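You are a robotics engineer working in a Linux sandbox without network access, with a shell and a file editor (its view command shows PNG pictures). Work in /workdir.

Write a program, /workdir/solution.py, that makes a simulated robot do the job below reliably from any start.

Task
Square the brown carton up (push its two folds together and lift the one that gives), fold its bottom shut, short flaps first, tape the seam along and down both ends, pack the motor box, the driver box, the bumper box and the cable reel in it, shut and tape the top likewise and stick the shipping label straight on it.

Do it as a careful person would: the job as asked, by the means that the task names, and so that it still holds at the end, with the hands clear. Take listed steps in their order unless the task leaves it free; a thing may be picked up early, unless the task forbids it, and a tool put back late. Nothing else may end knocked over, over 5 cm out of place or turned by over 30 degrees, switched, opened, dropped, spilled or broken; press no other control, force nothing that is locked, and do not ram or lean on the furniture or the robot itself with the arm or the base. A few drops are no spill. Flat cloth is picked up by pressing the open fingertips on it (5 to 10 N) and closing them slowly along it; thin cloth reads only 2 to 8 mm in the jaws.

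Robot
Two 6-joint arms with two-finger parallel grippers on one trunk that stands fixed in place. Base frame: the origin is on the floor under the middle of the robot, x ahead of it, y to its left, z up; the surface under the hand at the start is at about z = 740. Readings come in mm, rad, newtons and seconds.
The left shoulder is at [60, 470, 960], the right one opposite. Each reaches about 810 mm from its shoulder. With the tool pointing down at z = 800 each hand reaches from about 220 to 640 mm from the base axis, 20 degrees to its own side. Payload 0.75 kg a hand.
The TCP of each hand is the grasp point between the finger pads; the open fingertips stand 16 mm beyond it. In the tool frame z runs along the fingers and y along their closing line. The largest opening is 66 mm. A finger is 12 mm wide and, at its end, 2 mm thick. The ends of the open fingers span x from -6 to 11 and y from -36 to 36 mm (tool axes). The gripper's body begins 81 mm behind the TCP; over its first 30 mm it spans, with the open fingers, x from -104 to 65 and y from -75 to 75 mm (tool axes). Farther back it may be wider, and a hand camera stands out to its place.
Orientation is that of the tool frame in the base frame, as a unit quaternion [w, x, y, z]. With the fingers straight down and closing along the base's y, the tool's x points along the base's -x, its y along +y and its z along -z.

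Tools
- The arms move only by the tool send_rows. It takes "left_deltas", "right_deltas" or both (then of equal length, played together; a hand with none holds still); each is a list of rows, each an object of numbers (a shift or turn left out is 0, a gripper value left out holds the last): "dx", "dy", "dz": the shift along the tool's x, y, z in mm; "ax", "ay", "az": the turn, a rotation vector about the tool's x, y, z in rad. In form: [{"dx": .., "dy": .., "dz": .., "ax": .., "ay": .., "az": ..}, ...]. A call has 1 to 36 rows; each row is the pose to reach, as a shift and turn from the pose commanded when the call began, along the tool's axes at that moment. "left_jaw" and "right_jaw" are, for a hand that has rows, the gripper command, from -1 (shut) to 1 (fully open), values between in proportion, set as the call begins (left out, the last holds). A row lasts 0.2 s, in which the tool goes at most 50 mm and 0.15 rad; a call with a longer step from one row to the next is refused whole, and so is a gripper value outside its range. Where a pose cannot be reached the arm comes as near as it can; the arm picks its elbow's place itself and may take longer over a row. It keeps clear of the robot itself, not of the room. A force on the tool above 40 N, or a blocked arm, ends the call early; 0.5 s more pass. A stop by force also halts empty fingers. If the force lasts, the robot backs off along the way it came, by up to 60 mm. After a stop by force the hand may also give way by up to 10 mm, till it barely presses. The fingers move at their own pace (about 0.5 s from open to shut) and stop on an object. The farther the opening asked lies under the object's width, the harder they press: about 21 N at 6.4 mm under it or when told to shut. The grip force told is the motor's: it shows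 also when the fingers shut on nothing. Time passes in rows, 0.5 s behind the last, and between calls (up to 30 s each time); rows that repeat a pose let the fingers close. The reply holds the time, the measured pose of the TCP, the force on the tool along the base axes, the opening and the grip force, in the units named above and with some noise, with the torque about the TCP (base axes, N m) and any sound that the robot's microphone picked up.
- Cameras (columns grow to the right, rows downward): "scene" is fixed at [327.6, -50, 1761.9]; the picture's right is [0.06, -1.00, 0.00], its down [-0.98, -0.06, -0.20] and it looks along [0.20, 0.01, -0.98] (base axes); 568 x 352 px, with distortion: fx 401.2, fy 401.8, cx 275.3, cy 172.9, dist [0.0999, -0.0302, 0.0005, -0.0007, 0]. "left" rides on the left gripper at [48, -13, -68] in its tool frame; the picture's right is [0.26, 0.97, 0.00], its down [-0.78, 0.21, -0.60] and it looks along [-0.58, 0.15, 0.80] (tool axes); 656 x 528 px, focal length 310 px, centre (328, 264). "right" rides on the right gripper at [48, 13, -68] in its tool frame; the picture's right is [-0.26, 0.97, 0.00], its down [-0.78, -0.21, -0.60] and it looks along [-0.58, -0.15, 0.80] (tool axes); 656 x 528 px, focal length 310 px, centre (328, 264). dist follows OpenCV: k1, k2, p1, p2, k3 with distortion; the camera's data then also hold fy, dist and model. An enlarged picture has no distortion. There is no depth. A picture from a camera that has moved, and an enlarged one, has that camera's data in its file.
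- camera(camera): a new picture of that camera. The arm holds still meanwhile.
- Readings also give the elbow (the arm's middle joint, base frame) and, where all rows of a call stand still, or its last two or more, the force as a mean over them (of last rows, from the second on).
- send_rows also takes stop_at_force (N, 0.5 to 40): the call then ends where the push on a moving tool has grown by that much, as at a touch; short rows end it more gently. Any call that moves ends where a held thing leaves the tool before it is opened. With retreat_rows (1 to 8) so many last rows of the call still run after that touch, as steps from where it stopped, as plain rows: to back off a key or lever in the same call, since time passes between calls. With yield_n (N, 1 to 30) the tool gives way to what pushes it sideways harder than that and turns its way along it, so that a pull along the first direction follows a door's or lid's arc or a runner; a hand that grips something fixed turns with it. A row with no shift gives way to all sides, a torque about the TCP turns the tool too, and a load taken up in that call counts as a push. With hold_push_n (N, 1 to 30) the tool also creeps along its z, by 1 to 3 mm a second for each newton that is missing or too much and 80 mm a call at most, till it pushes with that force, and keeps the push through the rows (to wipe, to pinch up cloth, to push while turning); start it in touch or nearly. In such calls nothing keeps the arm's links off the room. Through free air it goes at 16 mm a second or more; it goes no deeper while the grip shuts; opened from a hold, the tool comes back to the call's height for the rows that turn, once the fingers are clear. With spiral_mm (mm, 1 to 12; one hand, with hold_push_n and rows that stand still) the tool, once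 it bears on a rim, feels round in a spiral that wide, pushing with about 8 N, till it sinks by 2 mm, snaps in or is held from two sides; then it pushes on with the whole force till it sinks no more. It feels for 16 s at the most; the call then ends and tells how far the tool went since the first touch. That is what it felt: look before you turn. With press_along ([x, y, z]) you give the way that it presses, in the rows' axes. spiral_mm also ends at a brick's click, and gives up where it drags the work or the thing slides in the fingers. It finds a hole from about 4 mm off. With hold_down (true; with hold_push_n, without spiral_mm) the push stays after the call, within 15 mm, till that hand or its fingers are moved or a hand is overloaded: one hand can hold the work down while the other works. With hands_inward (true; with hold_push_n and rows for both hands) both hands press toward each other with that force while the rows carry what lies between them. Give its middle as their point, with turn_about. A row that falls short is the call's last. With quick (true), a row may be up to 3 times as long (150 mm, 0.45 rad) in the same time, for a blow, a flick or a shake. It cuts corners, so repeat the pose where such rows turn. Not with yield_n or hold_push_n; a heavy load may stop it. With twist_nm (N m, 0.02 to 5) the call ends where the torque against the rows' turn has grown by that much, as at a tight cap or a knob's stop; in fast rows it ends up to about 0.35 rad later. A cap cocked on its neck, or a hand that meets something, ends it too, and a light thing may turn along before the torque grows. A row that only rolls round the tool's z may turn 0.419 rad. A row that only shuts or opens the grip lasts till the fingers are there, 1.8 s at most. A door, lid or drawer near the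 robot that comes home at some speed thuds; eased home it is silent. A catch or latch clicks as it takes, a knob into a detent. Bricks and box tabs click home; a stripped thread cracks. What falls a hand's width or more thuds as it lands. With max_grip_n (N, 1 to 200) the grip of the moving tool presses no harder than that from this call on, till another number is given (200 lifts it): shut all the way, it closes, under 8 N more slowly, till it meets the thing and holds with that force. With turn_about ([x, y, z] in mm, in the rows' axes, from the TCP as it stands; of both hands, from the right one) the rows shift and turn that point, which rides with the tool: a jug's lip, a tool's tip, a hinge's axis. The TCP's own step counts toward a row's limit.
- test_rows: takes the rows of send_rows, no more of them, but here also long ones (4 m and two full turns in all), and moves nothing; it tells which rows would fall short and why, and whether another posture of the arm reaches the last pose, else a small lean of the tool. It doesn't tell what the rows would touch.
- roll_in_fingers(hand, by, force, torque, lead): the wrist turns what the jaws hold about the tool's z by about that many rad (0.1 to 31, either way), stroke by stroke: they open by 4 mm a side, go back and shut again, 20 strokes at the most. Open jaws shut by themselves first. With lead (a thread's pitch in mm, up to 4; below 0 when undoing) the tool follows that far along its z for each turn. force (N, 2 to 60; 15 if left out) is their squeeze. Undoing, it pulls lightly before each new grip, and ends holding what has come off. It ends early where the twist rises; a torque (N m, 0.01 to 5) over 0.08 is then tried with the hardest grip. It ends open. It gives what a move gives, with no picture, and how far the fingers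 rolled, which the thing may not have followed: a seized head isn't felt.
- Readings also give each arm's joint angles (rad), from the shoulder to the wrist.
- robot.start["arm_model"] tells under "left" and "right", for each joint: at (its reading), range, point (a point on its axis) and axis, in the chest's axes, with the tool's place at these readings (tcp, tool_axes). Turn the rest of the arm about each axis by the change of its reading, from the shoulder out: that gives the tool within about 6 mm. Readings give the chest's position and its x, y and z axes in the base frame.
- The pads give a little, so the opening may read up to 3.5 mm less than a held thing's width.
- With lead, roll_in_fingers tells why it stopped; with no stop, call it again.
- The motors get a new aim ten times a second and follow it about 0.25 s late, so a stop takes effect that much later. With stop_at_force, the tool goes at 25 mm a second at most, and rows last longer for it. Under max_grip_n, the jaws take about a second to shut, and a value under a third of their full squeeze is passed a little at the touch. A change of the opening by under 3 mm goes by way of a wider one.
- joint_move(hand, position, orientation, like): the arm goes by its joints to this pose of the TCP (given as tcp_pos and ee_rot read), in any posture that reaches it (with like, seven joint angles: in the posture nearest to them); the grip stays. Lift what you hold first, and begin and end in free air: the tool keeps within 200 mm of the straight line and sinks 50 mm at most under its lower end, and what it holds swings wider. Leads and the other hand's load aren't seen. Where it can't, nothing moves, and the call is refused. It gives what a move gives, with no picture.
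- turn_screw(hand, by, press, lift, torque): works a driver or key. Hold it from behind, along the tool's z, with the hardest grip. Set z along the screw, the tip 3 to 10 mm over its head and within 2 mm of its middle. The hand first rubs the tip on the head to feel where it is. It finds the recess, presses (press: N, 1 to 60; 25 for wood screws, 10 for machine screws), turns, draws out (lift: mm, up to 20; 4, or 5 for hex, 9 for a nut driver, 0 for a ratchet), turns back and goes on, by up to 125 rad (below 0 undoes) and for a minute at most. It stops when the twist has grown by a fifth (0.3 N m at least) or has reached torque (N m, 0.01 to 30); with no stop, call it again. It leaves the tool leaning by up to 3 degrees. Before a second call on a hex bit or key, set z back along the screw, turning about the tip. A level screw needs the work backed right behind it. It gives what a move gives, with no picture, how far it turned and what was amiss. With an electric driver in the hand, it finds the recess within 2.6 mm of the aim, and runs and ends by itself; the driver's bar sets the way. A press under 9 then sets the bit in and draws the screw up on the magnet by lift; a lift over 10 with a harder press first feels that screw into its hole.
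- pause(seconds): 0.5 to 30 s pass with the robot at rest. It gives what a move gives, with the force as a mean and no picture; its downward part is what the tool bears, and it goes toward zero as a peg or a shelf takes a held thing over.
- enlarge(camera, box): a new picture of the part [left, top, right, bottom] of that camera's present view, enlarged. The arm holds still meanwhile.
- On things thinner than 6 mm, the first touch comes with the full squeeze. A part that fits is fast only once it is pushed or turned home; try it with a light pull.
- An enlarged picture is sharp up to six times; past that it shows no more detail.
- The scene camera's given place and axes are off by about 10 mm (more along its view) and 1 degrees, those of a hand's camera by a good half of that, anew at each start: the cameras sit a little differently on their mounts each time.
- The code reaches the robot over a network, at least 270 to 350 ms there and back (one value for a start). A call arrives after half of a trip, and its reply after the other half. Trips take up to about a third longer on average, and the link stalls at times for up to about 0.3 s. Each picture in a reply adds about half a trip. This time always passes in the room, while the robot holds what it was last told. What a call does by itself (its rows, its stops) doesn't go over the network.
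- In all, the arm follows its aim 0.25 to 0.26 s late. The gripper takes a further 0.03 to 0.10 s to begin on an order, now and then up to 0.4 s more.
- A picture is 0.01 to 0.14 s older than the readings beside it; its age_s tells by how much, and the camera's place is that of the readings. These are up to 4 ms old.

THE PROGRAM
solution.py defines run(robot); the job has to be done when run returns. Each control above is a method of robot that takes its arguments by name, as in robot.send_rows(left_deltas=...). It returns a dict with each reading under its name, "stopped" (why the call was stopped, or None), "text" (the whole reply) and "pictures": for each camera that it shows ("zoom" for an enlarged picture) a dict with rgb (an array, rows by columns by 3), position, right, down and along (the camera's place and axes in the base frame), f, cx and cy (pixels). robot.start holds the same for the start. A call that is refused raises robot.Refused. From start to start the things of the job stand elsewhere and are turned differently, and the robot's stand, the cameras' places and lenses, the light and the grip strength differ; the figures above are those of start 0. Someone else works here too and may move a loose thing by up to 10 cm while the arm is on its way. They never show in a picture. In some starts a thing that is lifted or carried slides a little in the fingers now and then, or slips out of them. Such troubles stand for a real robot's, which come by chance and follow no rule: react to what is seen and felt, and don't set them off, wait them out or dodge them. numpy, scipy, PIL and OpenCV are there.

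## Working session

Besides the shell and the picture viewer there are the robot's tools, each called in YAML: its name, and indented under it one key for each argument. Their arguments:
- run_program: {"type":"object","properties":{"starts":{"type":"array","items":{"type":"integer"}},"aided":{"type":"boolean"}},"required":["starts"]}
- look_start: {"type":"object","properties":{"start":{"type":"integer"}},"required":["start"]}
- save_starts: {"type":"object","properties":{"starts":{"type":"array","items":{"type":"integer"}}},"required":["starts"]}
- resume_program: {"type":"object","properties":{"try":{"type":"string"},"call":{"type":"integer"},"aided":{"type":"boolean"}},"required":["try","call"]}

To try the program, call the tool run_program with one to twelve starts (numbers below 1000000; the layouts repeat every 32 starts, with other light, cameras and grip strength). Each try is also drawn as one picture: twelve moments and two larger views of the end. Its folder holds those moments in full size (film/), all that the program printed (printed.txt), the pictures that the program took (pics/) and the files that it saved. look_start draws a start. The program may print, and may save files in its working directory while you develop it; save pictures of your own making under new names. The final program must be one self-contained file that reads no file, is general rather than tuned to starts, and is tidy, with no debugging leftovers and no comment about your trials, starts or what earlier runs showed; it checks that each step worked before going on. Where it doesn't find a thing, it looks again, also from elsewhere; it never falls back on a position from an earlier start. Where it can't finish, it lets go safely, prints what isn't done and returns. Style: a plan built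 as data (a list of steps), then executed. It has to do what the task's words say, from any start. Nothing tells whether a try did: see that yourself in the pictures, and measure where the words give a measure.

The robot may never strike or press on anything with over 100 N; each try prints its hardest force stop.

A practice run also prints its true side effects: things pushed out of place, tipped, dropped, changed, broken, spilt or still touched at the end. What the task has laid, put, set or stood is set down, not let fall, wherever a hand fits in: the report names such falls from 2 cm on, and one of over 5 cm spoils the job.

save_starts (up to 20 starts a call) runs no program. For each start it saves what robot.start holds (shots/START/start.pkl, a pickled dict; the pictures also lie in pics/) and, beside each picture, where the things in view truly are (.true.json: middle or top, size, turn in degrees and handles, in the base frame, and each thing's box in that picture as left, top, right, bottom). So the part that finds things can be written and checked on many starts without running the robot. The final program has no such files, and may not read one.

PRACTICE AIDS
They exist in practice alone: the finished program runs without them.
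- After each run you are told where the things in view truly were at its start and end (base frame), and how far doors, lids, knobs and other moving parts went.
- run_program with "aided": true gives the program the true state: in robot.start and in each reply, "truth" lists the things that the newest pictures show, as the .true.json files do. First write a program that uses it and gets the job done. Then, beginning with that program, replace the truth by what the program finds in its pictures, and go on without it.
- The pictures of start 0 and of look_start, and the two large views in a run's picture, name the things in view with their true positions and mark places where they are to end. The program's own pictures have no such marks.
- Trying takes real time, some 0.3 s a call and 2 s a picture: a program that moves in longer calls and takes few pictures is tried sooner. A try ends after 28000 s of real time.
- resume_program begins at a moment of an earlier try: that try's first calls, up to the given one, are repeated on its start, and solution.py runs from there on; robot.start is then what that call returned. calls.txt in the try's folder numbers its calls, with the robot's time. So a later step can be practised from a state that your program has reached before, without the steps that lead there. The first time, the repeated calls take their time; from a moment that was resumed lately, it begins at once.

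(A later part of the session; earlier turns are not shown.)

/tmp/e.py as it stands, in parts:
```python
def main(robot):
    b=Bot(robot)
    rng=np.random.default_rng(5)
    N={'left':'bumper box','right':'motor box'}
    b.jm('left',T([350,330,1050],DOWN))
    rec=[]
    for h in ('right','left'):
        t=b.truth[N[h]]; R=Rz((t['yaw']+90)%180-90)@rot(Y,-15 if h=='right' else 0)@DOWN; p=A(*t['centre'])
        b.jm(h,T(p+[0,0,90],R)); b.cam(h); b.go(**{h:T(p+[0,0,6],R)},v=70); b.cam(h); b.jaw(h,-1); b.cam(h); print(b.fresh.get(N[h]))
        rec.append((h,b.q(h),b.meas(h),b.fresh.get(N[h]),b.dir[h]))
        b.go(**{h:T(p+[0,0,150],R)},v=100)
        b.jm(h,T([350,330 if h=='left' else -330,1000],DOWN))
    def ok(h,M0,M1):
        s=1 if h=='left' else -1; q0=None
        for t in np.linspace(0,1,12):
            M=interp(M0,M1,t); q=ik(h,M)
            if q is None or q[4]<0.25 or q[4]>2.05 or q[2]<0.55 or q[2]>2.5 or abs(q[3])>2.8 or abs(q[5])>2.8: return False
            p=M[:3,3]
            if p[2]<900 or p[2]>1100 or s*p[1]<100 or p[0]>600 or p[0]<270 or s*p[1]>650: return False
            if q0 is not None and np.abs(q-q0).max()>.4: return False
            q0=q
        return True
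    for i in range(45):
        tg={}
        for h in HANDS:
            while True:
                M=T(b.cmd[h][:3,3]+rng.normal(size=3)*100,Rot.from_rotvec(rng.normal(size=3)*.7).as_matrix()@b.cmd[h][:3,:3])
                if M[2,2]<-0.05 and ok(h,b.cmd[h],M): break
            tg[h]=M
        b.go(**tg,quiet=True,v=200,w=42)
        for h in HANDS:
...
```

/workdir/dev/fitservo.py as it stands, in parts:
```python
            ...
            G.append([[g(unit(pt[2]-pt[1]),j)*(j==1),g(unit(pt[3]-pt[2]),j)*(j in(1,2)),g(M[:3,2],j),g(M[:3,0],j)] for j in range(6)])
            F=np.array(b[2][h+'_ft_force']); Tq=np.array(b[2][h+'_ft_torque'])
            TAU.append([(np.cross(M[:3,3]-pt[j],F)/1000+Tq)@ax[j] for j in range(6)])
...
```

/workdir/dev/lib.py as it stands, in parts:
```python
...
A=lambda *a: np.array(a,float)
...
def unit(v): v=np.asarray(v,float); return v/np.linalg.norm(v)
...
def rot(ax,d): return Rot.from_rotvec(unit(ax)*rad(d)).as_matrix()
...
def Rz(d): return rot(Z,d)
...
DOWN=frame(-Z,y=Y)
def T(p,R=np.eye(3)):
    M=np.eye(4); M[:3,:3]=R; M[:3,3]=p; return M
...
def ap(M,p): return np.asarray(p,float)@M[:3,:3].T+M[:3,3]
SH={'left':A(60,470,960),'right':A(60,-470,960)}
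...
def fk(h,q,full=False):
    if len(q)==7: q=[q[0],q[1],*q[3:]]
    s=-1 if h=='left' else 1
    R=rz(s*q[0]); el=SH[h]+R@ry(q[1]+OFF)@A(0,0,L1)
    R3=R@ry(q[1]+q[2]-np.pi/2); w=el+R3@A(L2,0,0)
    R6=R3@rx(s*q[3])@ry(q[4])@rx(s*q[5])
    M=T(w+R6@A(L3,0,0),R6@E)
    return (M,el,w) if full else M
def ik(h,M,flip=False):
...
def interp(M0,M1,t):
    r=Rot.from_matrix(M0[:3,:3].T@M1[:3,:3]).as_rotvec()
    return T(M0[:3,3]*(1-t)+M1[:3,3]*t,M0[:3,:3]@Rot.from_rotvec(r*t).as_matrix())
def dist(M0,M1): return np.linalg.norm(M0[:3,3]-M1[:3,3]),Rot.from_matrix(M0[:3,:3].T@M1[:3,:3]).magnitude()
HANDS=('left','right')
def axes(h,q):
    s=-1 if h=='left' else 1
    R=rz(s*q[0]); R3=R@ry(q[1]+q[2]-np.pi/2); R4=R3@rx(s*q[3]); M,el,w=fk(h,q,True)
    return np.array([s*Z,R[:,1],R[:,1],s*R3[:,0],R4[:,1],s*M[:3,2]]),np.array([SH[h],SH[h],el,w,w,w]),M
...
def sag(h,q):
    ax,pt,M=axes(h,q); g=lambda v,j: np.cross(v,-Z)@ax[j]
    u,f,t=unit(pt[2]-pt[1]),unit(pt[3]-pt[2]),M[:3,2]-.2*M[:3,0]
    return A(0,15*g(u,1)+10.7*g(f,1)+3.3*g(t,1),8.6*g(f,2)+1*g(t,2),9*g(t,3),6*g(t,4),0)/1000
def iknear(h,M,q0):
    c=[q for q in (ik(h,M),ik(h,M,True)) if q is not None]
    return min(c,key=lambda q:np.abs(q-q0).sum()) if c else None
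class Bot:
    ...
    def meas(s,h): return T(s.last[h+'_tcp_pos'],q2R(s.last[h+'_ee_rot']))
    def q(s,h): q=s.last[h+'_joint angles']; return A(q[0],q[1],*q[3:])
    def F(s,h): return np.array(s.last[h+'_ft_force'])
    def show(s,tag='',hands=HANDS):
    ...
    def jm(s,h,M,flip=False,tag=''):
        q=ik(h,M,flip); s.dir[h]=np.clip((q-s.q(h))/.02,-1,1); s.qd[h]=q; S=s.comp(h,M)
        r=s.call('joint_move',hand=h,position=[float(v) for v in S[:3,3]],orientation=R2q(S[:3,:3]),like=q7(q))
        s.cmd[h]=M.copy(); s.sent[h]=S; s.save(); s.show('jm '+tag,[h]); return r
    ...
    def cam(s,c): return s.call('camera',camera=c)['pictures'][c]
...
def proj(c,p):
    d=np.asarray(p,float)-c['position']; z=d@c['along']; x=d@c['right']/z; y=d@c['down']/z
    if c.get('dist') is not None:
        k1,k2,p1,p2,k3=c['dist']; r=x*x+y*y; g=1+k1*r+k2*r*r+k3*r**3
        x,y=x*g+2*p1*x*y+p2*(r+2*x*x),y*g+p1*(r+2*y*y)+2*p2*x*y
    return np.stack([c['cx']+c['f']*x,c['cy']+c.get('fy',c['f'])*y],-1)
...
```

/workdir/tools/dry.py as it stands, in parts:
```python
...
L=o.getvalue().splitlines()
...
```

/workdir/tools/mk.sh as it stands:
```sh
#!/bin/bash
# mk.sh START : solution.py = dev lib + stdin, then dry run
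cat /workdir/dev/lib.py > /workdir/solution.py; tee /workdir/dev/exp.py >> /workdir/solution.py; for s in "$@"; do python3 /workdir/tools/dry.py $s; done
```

```bash
cd /workdir; python3 - <<'EOF'
s=open('/tmp/e.py').read()
s=s.replace("    N={'left':'bumper box','right':'motor box'}\n    b.jm('left',T([350,330,1050],DOWN))\n","    b.jm('left',T([300,480,1050],DOWN)); b.cam('scene'); L=sorted(['bumper box','motor box','driver box'],key=lambda n:np.linalg.norm(A(*b.truth[n]['centre'])-SH['right'])); N={'right':L[0],'left':L[2]}\n")
s=s.replace("R=Rz((t['yaw']+90)%180-90)@rot(Y,-15 if h=='right' else 0)@DOWN;","R=Rz((t['yaw']+40)%180-40)@rot(Y,-10)@DOWN if h=='right' else Rz((t['yaw']+120)%180-120)@DOWN;").replace("default_rng(5)","default_rng(int(robot.start['left_tcp_pos'][0]*10))").replace("range(45)","range(36)")
open('/tmp/e2.py','w').write(s)
EOF
tools/mk.sh 9 10 < /tmp/e2.py
```

```text
dry ok
dry ok
```

run_program:
  starts: [9,10]
  aided: true

```text
start 9: the program ran to its end; ended at 178 s after 126 calls; force stops 0; side effects: spares motor is still touched; spares bumpers is still touched; picture: runs/012_start9/film.png
truly, at the start (base frame, mm): motor box middle [350.0, 224.0, 759.0], turned 94.0 degrees; brown carton inside top [489.0, -142.0, 818.0], turned -109.0 degrees; driver box middle [342.0, 88.0, 751.0], turned -38.0 degrees; bumper box middle [367.0, -35.0, 756.0], turned -123.0 degrees; cable reel middle [477.0, 55.0, 757.0], turned -6.0 degrees; shipping label middle [567.0, 125.0, 815.0], turned -93.0 degrees; brown carton back bottom flap middle [399.0, -270.0, 751.0], turned to 0.0 degrees (shut 90.0, open 0.0); brown carton back wall middle [480.0, -298.0, 751.0], turned to 178.0 degrees (shut 90.0, open 0.0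); brown carton front bottom flap middle [448.0, -128.0, 742.0], turned to 0.0 degrees (shut 90.0, open 0.0); brown carton back top flap middle [562.0, -326.0, 751.0], turned to 0.0 degrees (shut 90.0, open 0.0); brown carton left bottom flap middle [463.0, -96.0, 748.0], turned to 0.0 degrees (shut 90.0, open 0.0); brown carton left wall middle [541.0, -123.0, 748.0], turned to 2.0 degrees (shut 90.0, open 0.0); brown carton front top flap middle [611.0, -184.0, 742.0], turned to 0.0 degrees (shut 90.0, open 0.0); brown carton left top flap middle [619.0, -150.0, 748.0], turned to 0.0 degrees (shut 90.0, open 0.0); label feeder middle [593.0, 123.0, 777.0], turned -93.0 degrees; red tape gun middle [487.0, -523.0, 769.0], turned 6.0 degrees
truly, at the end (base frame, mm): motor box middle [268.0, 164.0, 913.0], turned 55.0 degrees; brown carton inside top [489.0, -142.0, 818.0], turned -109.0 degrees; driver box middle [342.0, 88.0, 751.0], turned -38.0 degrees; bumper box middle [567.0, -499.0, 997.0], turned 11.0 degrees; cable reel middle [477.0, 55.0, 757.0], turned -6.0 degrees; shipping label middle [567.0, 125.0, 815.0], turned -93.0 degrees; red tape gun middle [487.0, -523.0, 769.0], turned 6.0 degrees; brown carton back top flap middle [562.0, -326.0, 751.0], turned to 0.0 degrees (shut 90.0, open 0.0); brown carton back wall middle [480.0, -298.0, 751.0], turned to 178.0 degrees (shut 90.0, open 0.0); label feeder middle [593.0, 123.0, 777.0], turned -93.0 degrees; leaflet middle [822.0, -322.0, 873.0], turned -101.0 degrees; brown carton left bottom flap middle [463.0, -96.0, 748.0], turned to 0.0 degrees (shut 90.0, open 0.0); brown carton back bottom flap middle [399.0, -270.0, 751.0], turned to 0.0 degrees (shut 90.0, open 0.0); brown carton front bottom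 flap middle [448.0, -128.0, 742.0], turned to 0.0 degrees (shut 90.0, open 0.0); brown carton front top flap middle [611.0, -184.0, 742.0], turned to 0.0 degrees (shut 90.0, open 0.0); brown carton left wall middle [541.0, -123.0, 748.0], turned to 2.0 degrees (shut 90.0, open 0.0)
truly, parts that move: brown carton back bottom flap turns from 90 (shut) to 0 (open) degrees: 0 at the start, 0 to 0 on the way, 0 at the end; brown carton back wall turns from 90 (shut) to 0 (open) degrees: 178 at the start, 178 to 178 on the way, 178 at the end; brown carton front bottom flap turns from 90 (shut) to 0 (open) degrees: 0 at the start, 0 to 0 on the way, 0 at the end; brown carton back top flap turns from 90 (shut) to 0 (open) degrees: 0 at the start, 0 to 0 on the way, 0 at the end; brown carton left bottom flap turns from 90 (shut) to 0 (open) degrees: 0 at the start, 0 to 0 on the way, 0 at the end; brown carton left wall turns from 90 (shut) to 0 (open) degrees: 2 at the start, 2 to 2 on the way, 2 at the end; brown carton front top flap turns from 90 (shut) to 0 (open) degrees: 0 at the start, 0 to 0 on the way, 0 at the end; brown carton left top flap turns from 90 (shut) to 0 (open) degrees: 0 at the start, 0 to 0 on the way, 0 at the end

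start 10: the program ran to its end; ended at 168 s after 126 calls; force stops 0; side effects: spares motor is still touched; spares driver is still touched; picture: runs/012_start10/film.png
truly, at the start (base frame, mm): brown carton middle [470.0, -125.0, 742.0], turned -90.0 degrees; motor box middle [311.0, 81.0, 759.0], turned -171.0 degrees; brown carton inside top [428.0, -125.0, 818.0], turned -90.0 degrees; driver box middle [320.0, 238.0, 751.0], turned 98.0 degrees; bumper box middle [414.0, 36.0, 756.0], turned -30.0 degrees; cable reel middle [467.0, 207.0, 757.0], turned -19.0 degrees; shipping label middle [600.0, 100.0, 815.0], turned -90.0 degrees; brown carton left bottom flap middle [388.0, -90.0, 748.0], turned to 0.0 degrees (shut 90.0, open 0.0); brown carton front bottom flap middle [384.0, -125.0, 742.0], turned to 0.0 degrees (shut 90.0, open 0.0); brown carton back bottom flap middle [384.0, -275.0, 751.0], turned to 0.0 degrees (shut 90.0, open 0.0); brown carton left wall middle [470.0, -90.0, 748.0], turned to 2.0 degrees (shut 90.0, open 0.0); brown carton back wall middle [470.0, -275.0, 751.0], turned to 178.0 degrees (shut 90.0, open 0.0); label feeder middle [626.0, 100.0, 777.0], turned -90.0 degrees; brown carton left top flap middle [552.0, -90.0, 748.0], turned to 0.0 degrees (shut 90.0, open 0.0); brown carton front top flap middle [556.0, -125.0, 742.0], turned to 0.0 degrees (shut 90.0, open 0.0); brown carton back top flap middle [556.0, -275.0, 751.0], turned to 0.0 degrees (shut 90.0, open 0.0)
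truly, at the end (base frame, mm): motor box middle [412.0, -203.0, 1083.0], turned -171.0 degrees; brown carton inside top [428.0, -125.0, 818.0], turned -90.0 degrees; driver box middle [397.0, 192.0, 1014.0], turned -49.0 degrees; bumper box middle [414.0, 36.0, 756.0], turned -30.0 degrees; cable reel middle [467.0, 207.0, 757.0], turned -19.0 degrees; shipping label middle [600.0, 100.0, 815.0], turned -90.0 degrees; brown carton back bottom flap middle [384.0, -275.0, 751.0], turned to 0.0 degrees (shut 90.0, open 0.0); brown carton back wall middle [470.0, -275.0, 751.0], turned to 178.0 degrees (shut 90.0, open 0.0); label feeder middle [626.0, 100.0, 777.0], turned -90.0 degrees; brown carton front bottom flap middle [384.0, -125.0, 742.0], turned to 0.0 degrees (shut 90.0, open 0.0); brown carton left bottom flap middle [388.0, -90.0, 748.0], turned to 0.0 degrees (shut 90.0, open 0.0); brown carton left wall middle [470.0, -90.0, 748.0], turned to 2.0 degrees (shut 90.0, open 0.0); brown carton back top flap middle [556.0, -275.0, 751.0], turned to 0.0 degrees (shut 90.0, open 0.0); brown carton front top flap middle [556.0, -125.0, 742.0], turned to 0.0 degrees (shut 90.0, open 0.0); brown carton left top flap middle [552.0, -90.0, 748.0], turned to 0.0 degrees (shut 90.0, open 0.0); red tape gun middle [504.0, -513.0, 769.0], turned 5.0 degrees
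truly, parts that move: brown carton left bottom flap turns from 90 (shut) to 0 (open) degrees: 0 at the start, 0 to 0 on the way, 0 at the end; brown carton front bottom flap turns from 90 (shut) to 0 (open) degrees: 0 at the start, 0 to 0 on the way, 0 at the end; brown carton back bottom flap turns from 90 (shut) to 0 (open) degrees: 0 at the start, 0 to 0 on the way, 0 at the end; brown carton left wall turns from 90 (shut) to 0 (open) degrees: 2 at the start, 2 to 2 on the way, 2 at the end; brown carton back wall turns from 90 (shut) to 0 (open) degrees: 178 at the start, 178 to 178 on the way, 178 at the end; brown carton left top flap turns from 90 (shut) to 0 (open) degrees: 0 at the start, 0 to 0 on the way, 0 at the end; brown carton front top flap turns from 90 (shut) to 0 (open) degrees: 0 at the start, 0 to 0 on the way, 0 at the end; brown carton back top flap turns from 90 (shut) to 0 (open) degrees: 0 at the start, 0 to 0 on the way, 0 at the end
```

```bash
cd /workdir; cat > dev/fithid.py <<'EOF'
import sys,glob; sys.path.insert(0,'/workdir/dev')
from lib import *
np.set_printoptions(precision=1)
def feats(h,r):
    q=r[1]; ax,pt,M=axes(h,q); p=A(*r[3]['centre'])
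    J=np.array([np.cross(ax[j],p-pt[j]) for j in range(6)]).T/1000
    return np.column_stack([M[:3,:3],J[:,:5],np.eye(3)]),p-r[2][:3,3]
for h in HANDS:
    for f in sorted(glob.glob('runs/01[12]*/rec.pkl')):
        D=[r for r in pickle.load(open(f,'rb')) if r[0]==h and r[3] and np.linalg.norm(r[2][:3,3]-r[3]['centre'])<60]
        if len(D)<8: print(h,f,len(D)); continue
        F=[feats(h,r) for r in D[1:]]; Am=np.vstack([f[0] for f in F]); y=np.hstack([f[1] for f in F])
        c=np.linalg.lstsq(Am,y,rcond=None)[0]; print(h,f[5:16],len(D),'res %.2f'%(Am@c-y).std(),c)
EOF
python3 dev/fithid.py
```

```text
left 011_start0/ 46 res 0.75 [  0.   -0.1   9.3 -21.7  -3.7   3.6  70.3 -11.   -0.5   3.6   0.8]
left 011_start32 46 res 0.55 [  0.   -0.3   9.9 -21.5  -4.5   4.8  69.5 -12.5  -0.4   3.6   1.1]
left 011_start64 46 res 0.60 [ -0.1  -0.2  10.1 -21.3  -4.8   4.4  69.8 -11.6  -0.5   3.6   0.7]
left 012_start10 37 res 1.51 [ -3.7   0.   13.9 -19.2   1.1   2.1  44.5   6.9   2.    1.7   2.2]
left 012_start9/ 37 res 0.53 [-5.5  0.   6.3 -1.9 -2.3  3.   9.4 39.7  8.7  0.5  0.1]
right 011_start0/ 46 res 1.45 [  1.4  -0.1  13.4   1.4  -1.4   3.1  -9.5 -48.7  -7.9   0.2   1.6]
right 011_start32 46 res 0.48 [  1.3  -0.    7.7   2.    0.4   2.3  -6.4 -41.7  -7.6   0.4   1. ]
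right 011_start64 46 res 0.56 [ -1.8  -0.3   7.6   2.    1.    1.8  -6.2 -41.1  -7.7   0.3   1.3]
right 012_start10 37 res 2.32 [  6.8   0.5  17.4   7.5   9.8  -0.2 -28.8  10.1  -0.1   1.4   5.9]
right 012_start9/ 37 res 0.54 [-1.6  0.2  4.8 -3.  -0.6  0.9 11.4 18.5  4.2 -0.5  0.3]
```

```bash
cd /workdir
cat > /tmp/t.py <<'EOF'
import sys,glob; sys.path.insert(0,'/workdir/dev')
from lib import *
import cv2
np.set_printoptions(precision=2)
E_=[];G=[];DQ=[];SG=[]
for f in glob.glob('runs/01[12]*/state.pkl'):
    d=pickle.load(open(f,'rb')); S=[pickle.loads(d[k]) for k in sorted(d)]
    for h in HANDS:
        for a,b in zip(S[18:],S[19:]):
            if dist(a[0][h],b[0][h])[0]<1e-6: continue
            q=b[2][h+'_joint angles']; q=A(q[0],q[1],*q[3:]); qc=iknear(h,b[4][h],q)
            ax,pt,M=axes(h,q); g=lambda v,j: np.cross(v,-Z)@ax[j]
            G.append([[g(unit(pt[2]-pt[1]),j)*(j==1),g(unit(pt[3]-pt[2]),j)*(j in(1,2)),g(M[:3,2],j),g(M[:3,0],j)] for j in range(6)])
            E_.append((q-qc)*1000); DQ.append((b[6][h]-iknear(h,interp(a[0][h],b[0][h],.8),q))*5); SG.append(sag(h,q)*1000)
E_,G,DQ,SG=map(np.array,(E_,G,DQ,SG))
for j in range(6):
    m=np.abs(DQ[:,j])>0.08; s=-np.sign(DQ[:,j])
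    Am=np.column_stack([G[:,j],s,s*np.abs(SG[:,j])]); c=np.linalg.lstsq(Am[m],E_[m,j],rcond=None)[0]; print(j,m.sum(),c,'%.2f'%(Am[m]@c-E_[m,j]).std())
c=json.load(open('runs/003_start0/pics/015_zoom.json')); c['rgb']=cv2.imread('runs/003_start0/pics/015_zoom.png')
C=T([531+19,-188.5+1,740],Rz(1.9))
xs=np.arange(140,-140,-.25); ys=np.arange(130,-280,-.25)
P=ap(C,np.stack([*np.meshgrid(xs,ys,indexing='ij'),np.full((len(xs),len(ys)),12)],-1))
u=proj(c,P).astype(np.float32); im=cv2.remap(c['rgb'],u[...,0],u[...,1],cv2.INTER_CUBIC)
im=np.clip(im*1.4,0,255).astype(np.uint8)
for x in range(-140,140,20):
    cv2.putText(im,str(x),(0,(140-x)*4),0,.4,(255,0,0),1)
    for y in range(-270,130,20): cv2.circle(im,((130-y)*4,(140-x)*4),1,(255,255,255),-1)
for y in range(-270,130,20): cv2.putText(im,str(y),((130-y)*4-15,12),0,.4,(255,0,0),1)
cv2.imwrite('v/a.png',im)
EOF
python3 /tmp/t.py
```

```text
0 315 [0.   0.   0.   0.   4.58 0.  ] 2.49
1 338 [16.94 12.33  3.07 -1.29  3.55  0.54] 3.06
2 368 [0.   9.88 3.58 1.46 6.33 0.56] 4.76
3 367 [ 0.    0.   10.47 -1.64  5.24 -0.14] 3.31
4 346 [ 0.   -0.    6.77 -2.48  3.81 -0.04] 3.60
5 365 [ 0.    0.    0.   -1.23  7.37  0.  ] 3.84
```

View /workdir/v/a.png

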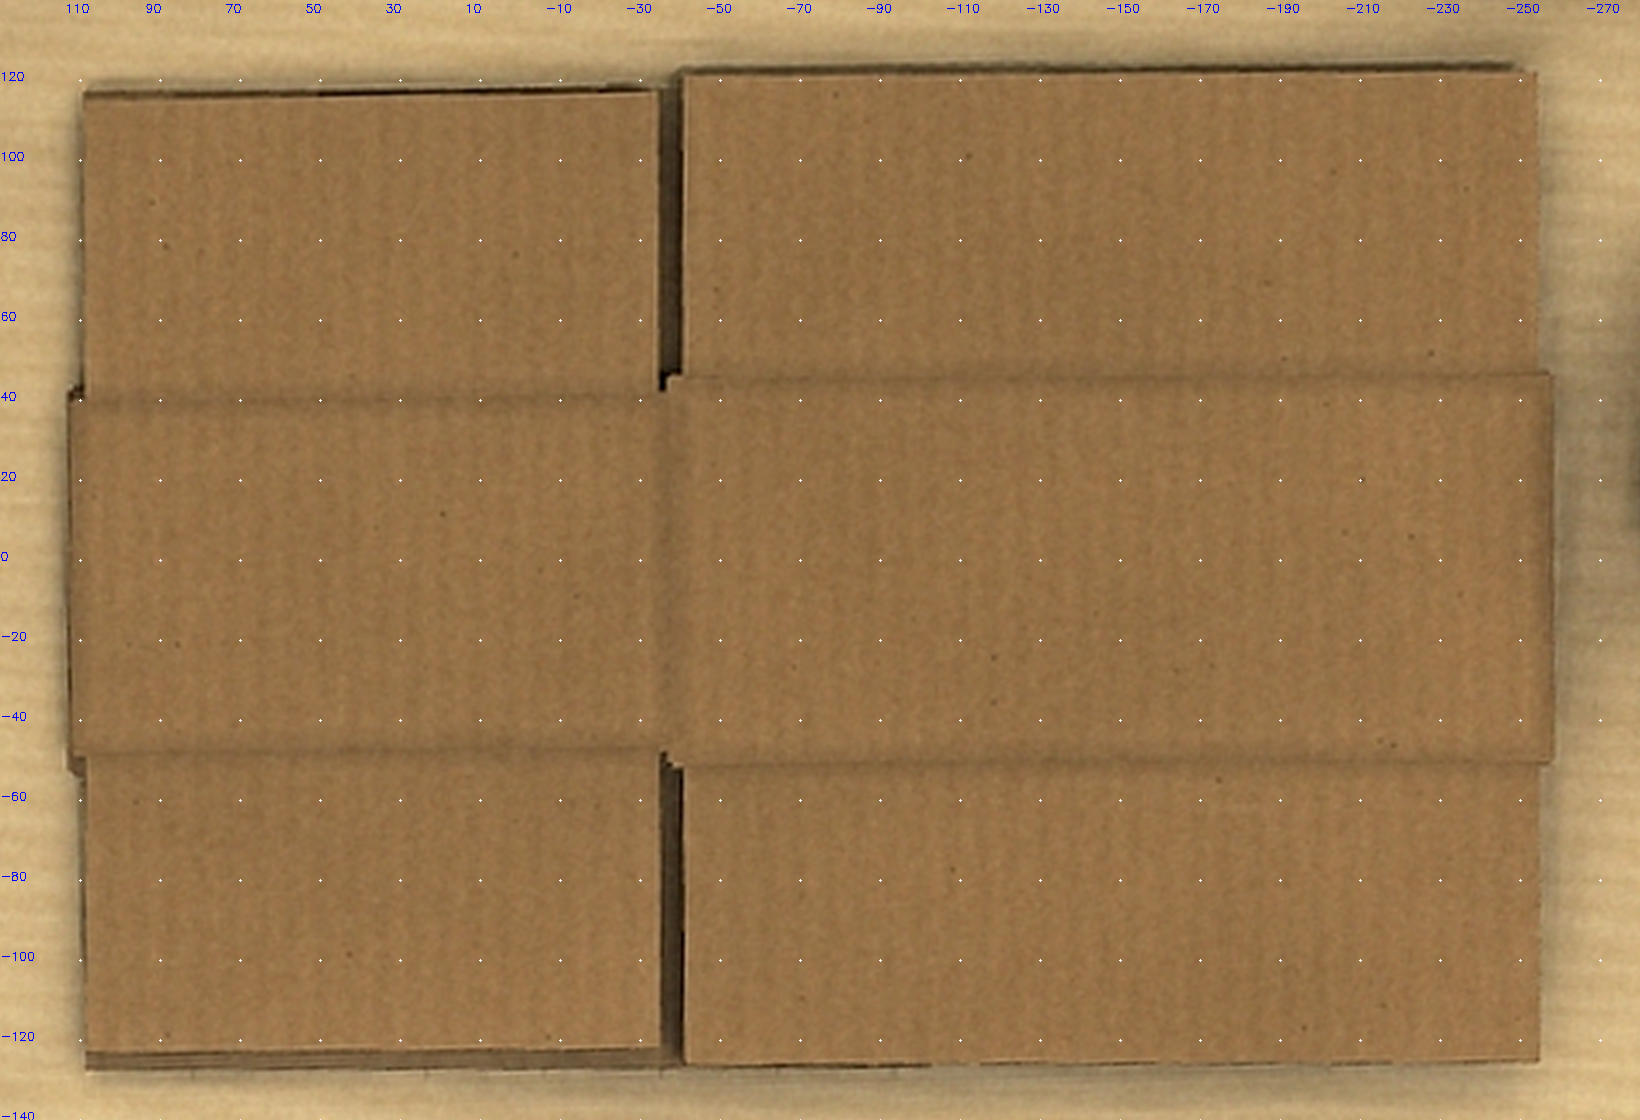

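```bash
cd /workdir
cat > /tmp/t.py <<'EOF'
import sys,glob; sys.path.insert(0,'/workdir/dev')
from lib import *
import cv2
d=pickle.load(open('runs/004_start0/state.pkl','rb'))
o=[]
for n,f,ax in ((15,'020',1),(18,'022',0),(21,'026',1)):
    b=pickle.loads(d[n]); q=b[2]['right_joint angles']; q=A(q[0],q[1],*q[3:]); M=fk('right',q+A(2,.5,2,-6.3,-41,0)/1000); M[:3,3]+=[-7.6+14,.3+1,1]
    c=json.load(open(f'runs/004_start0/pics/{f}_zoom.json')); im=cv2.imread(f'runs/004_start0/pics/{f}_zoom.png')
    a=np.arange(-120,100,.5); z=np.arange(-260,40,.5); P=np.zeros((len(z),len(a),3)); P[...,ax]=a[None]; P[...,2]=z[:,None]
    u=proj(c,ap(M,P)).astype(np.float32); im=cv2.remap(im,u[...,0],u[...,1],cv2.INTER_CUBIC); im=(255*(im/255.)**.6).astype(np.uint8)
    for zz in range(-260,40,20):
        cv2.putText(im,str(zz),(0,(zz+260)*2+4),0,.35,(255,0,0),1)
        for aa in range(-100,100,20): cv2.circle(im,((aa+120)*2,(zz+260)*2),1,(0,0,255),-1)
    for aa in range(-100,100,20): cv2.putText(im,str(aa),((aa+120)*2-10,595),0,.35,(255,0,0),1)
    o.append(im)
cv2.imwrite('v/a.png',np.hstack(o))
d=pickle.load(open('runs/005_start0/state.pkl','rb'))
for h in HANDS:
  for n in (5,7,9,11,14,19,21):
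    b=pickle.loads(d[n]); q=b[2][h+'_joint angles']; q=A(q[0],q[1],*q[3:]); ax,pt,M=axes(h,q); F=np.array(b[2][h+'_ft_force']); Tq=np.array(b[2][h+'_ft_torque'])
    print(h,n,(q-ik(h,b[0][h])-sag(h,q))*1000,A(*[(np.cross(M[:3,3]-pt[j],F)/1000+Tq)@ax[j] for j in range(6)]))
EOF
python3 /tmp/t.py
```

```text
left 5 [  1.6 -14.3   8.5  -4.2   4.9   7.4] [ 1.9 -1.   1.   0.1  0.8  0. ]
left 7 [  1.6 -25.3   4.2 -17.    2.6  20.9] [ 2.  -5.7 -1.1  0.2  0.3  0.1]
left 9 [  1.6 -35.7   2.6  -5.6   2.   10.9] [ 1.9 -9.1 -2.3  0.2 -0.   0. ]
left 11 [  1.6 -47.8   0.6  -4.6   0.3  10.3] [  1.9 -12.1  -3.5   0.2  -0.3   0. ]
left 14 [  3.6  -5.5 -21.9   7.  -11.4 -11.1] [-1.4 -2.  -2.7 -0.  -1.3 -0.1]
left 19 [ -5.9 -27.    2.6   1.6  -0.6  -3.9] [ 0.7 -4.   0.3 -0.   0.5 -0. ]
left 21 [-18.  -30.7   9.2   9.4  -4.5 -16.4] [-0.4 -3.9  0.3 -0.1  0.5 -0.1]
right 5 [  4.8 -11.1  -3.9  -2.2  -3.4   8.2] [-0.1 -0.8 -0.5  0.1  0.   0.1]
right 7 [  3.8 -10.7  -3.5  -4.1  -3.2   8.8] [-0.2 -1.  -0.3  0.1  0.1  0.1]
right 9 [  3.8 -26.8  -1.8  -1.3   6.    8.2] [-0.  -5.6 -1.   0.2  1.4  0. ]
right 11 [ -0.2 -48.3  -0.   -0.7  24.6  12.8] [ -0.3 -10.   -0.2   0.1   3.3   0.1]
right 14 [  1.8  -3.7  -2.5   8.  -10.2  -5.2] [ 0.6 -1.7 -1.4  0.4 -0.3 -0. ]
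right 19 [-13.2  -8.   -7.8  -1.7  -0.1  -4.4] [-1.  -2.7 -1.6 -0.1 -0.1 -0. ]
right 21 [-41.   -9.2  -6.5  -9.3  -5.1  -5.2] [-3.3 -4.6 -2.7 -0.8 -0.5  0. ]
```

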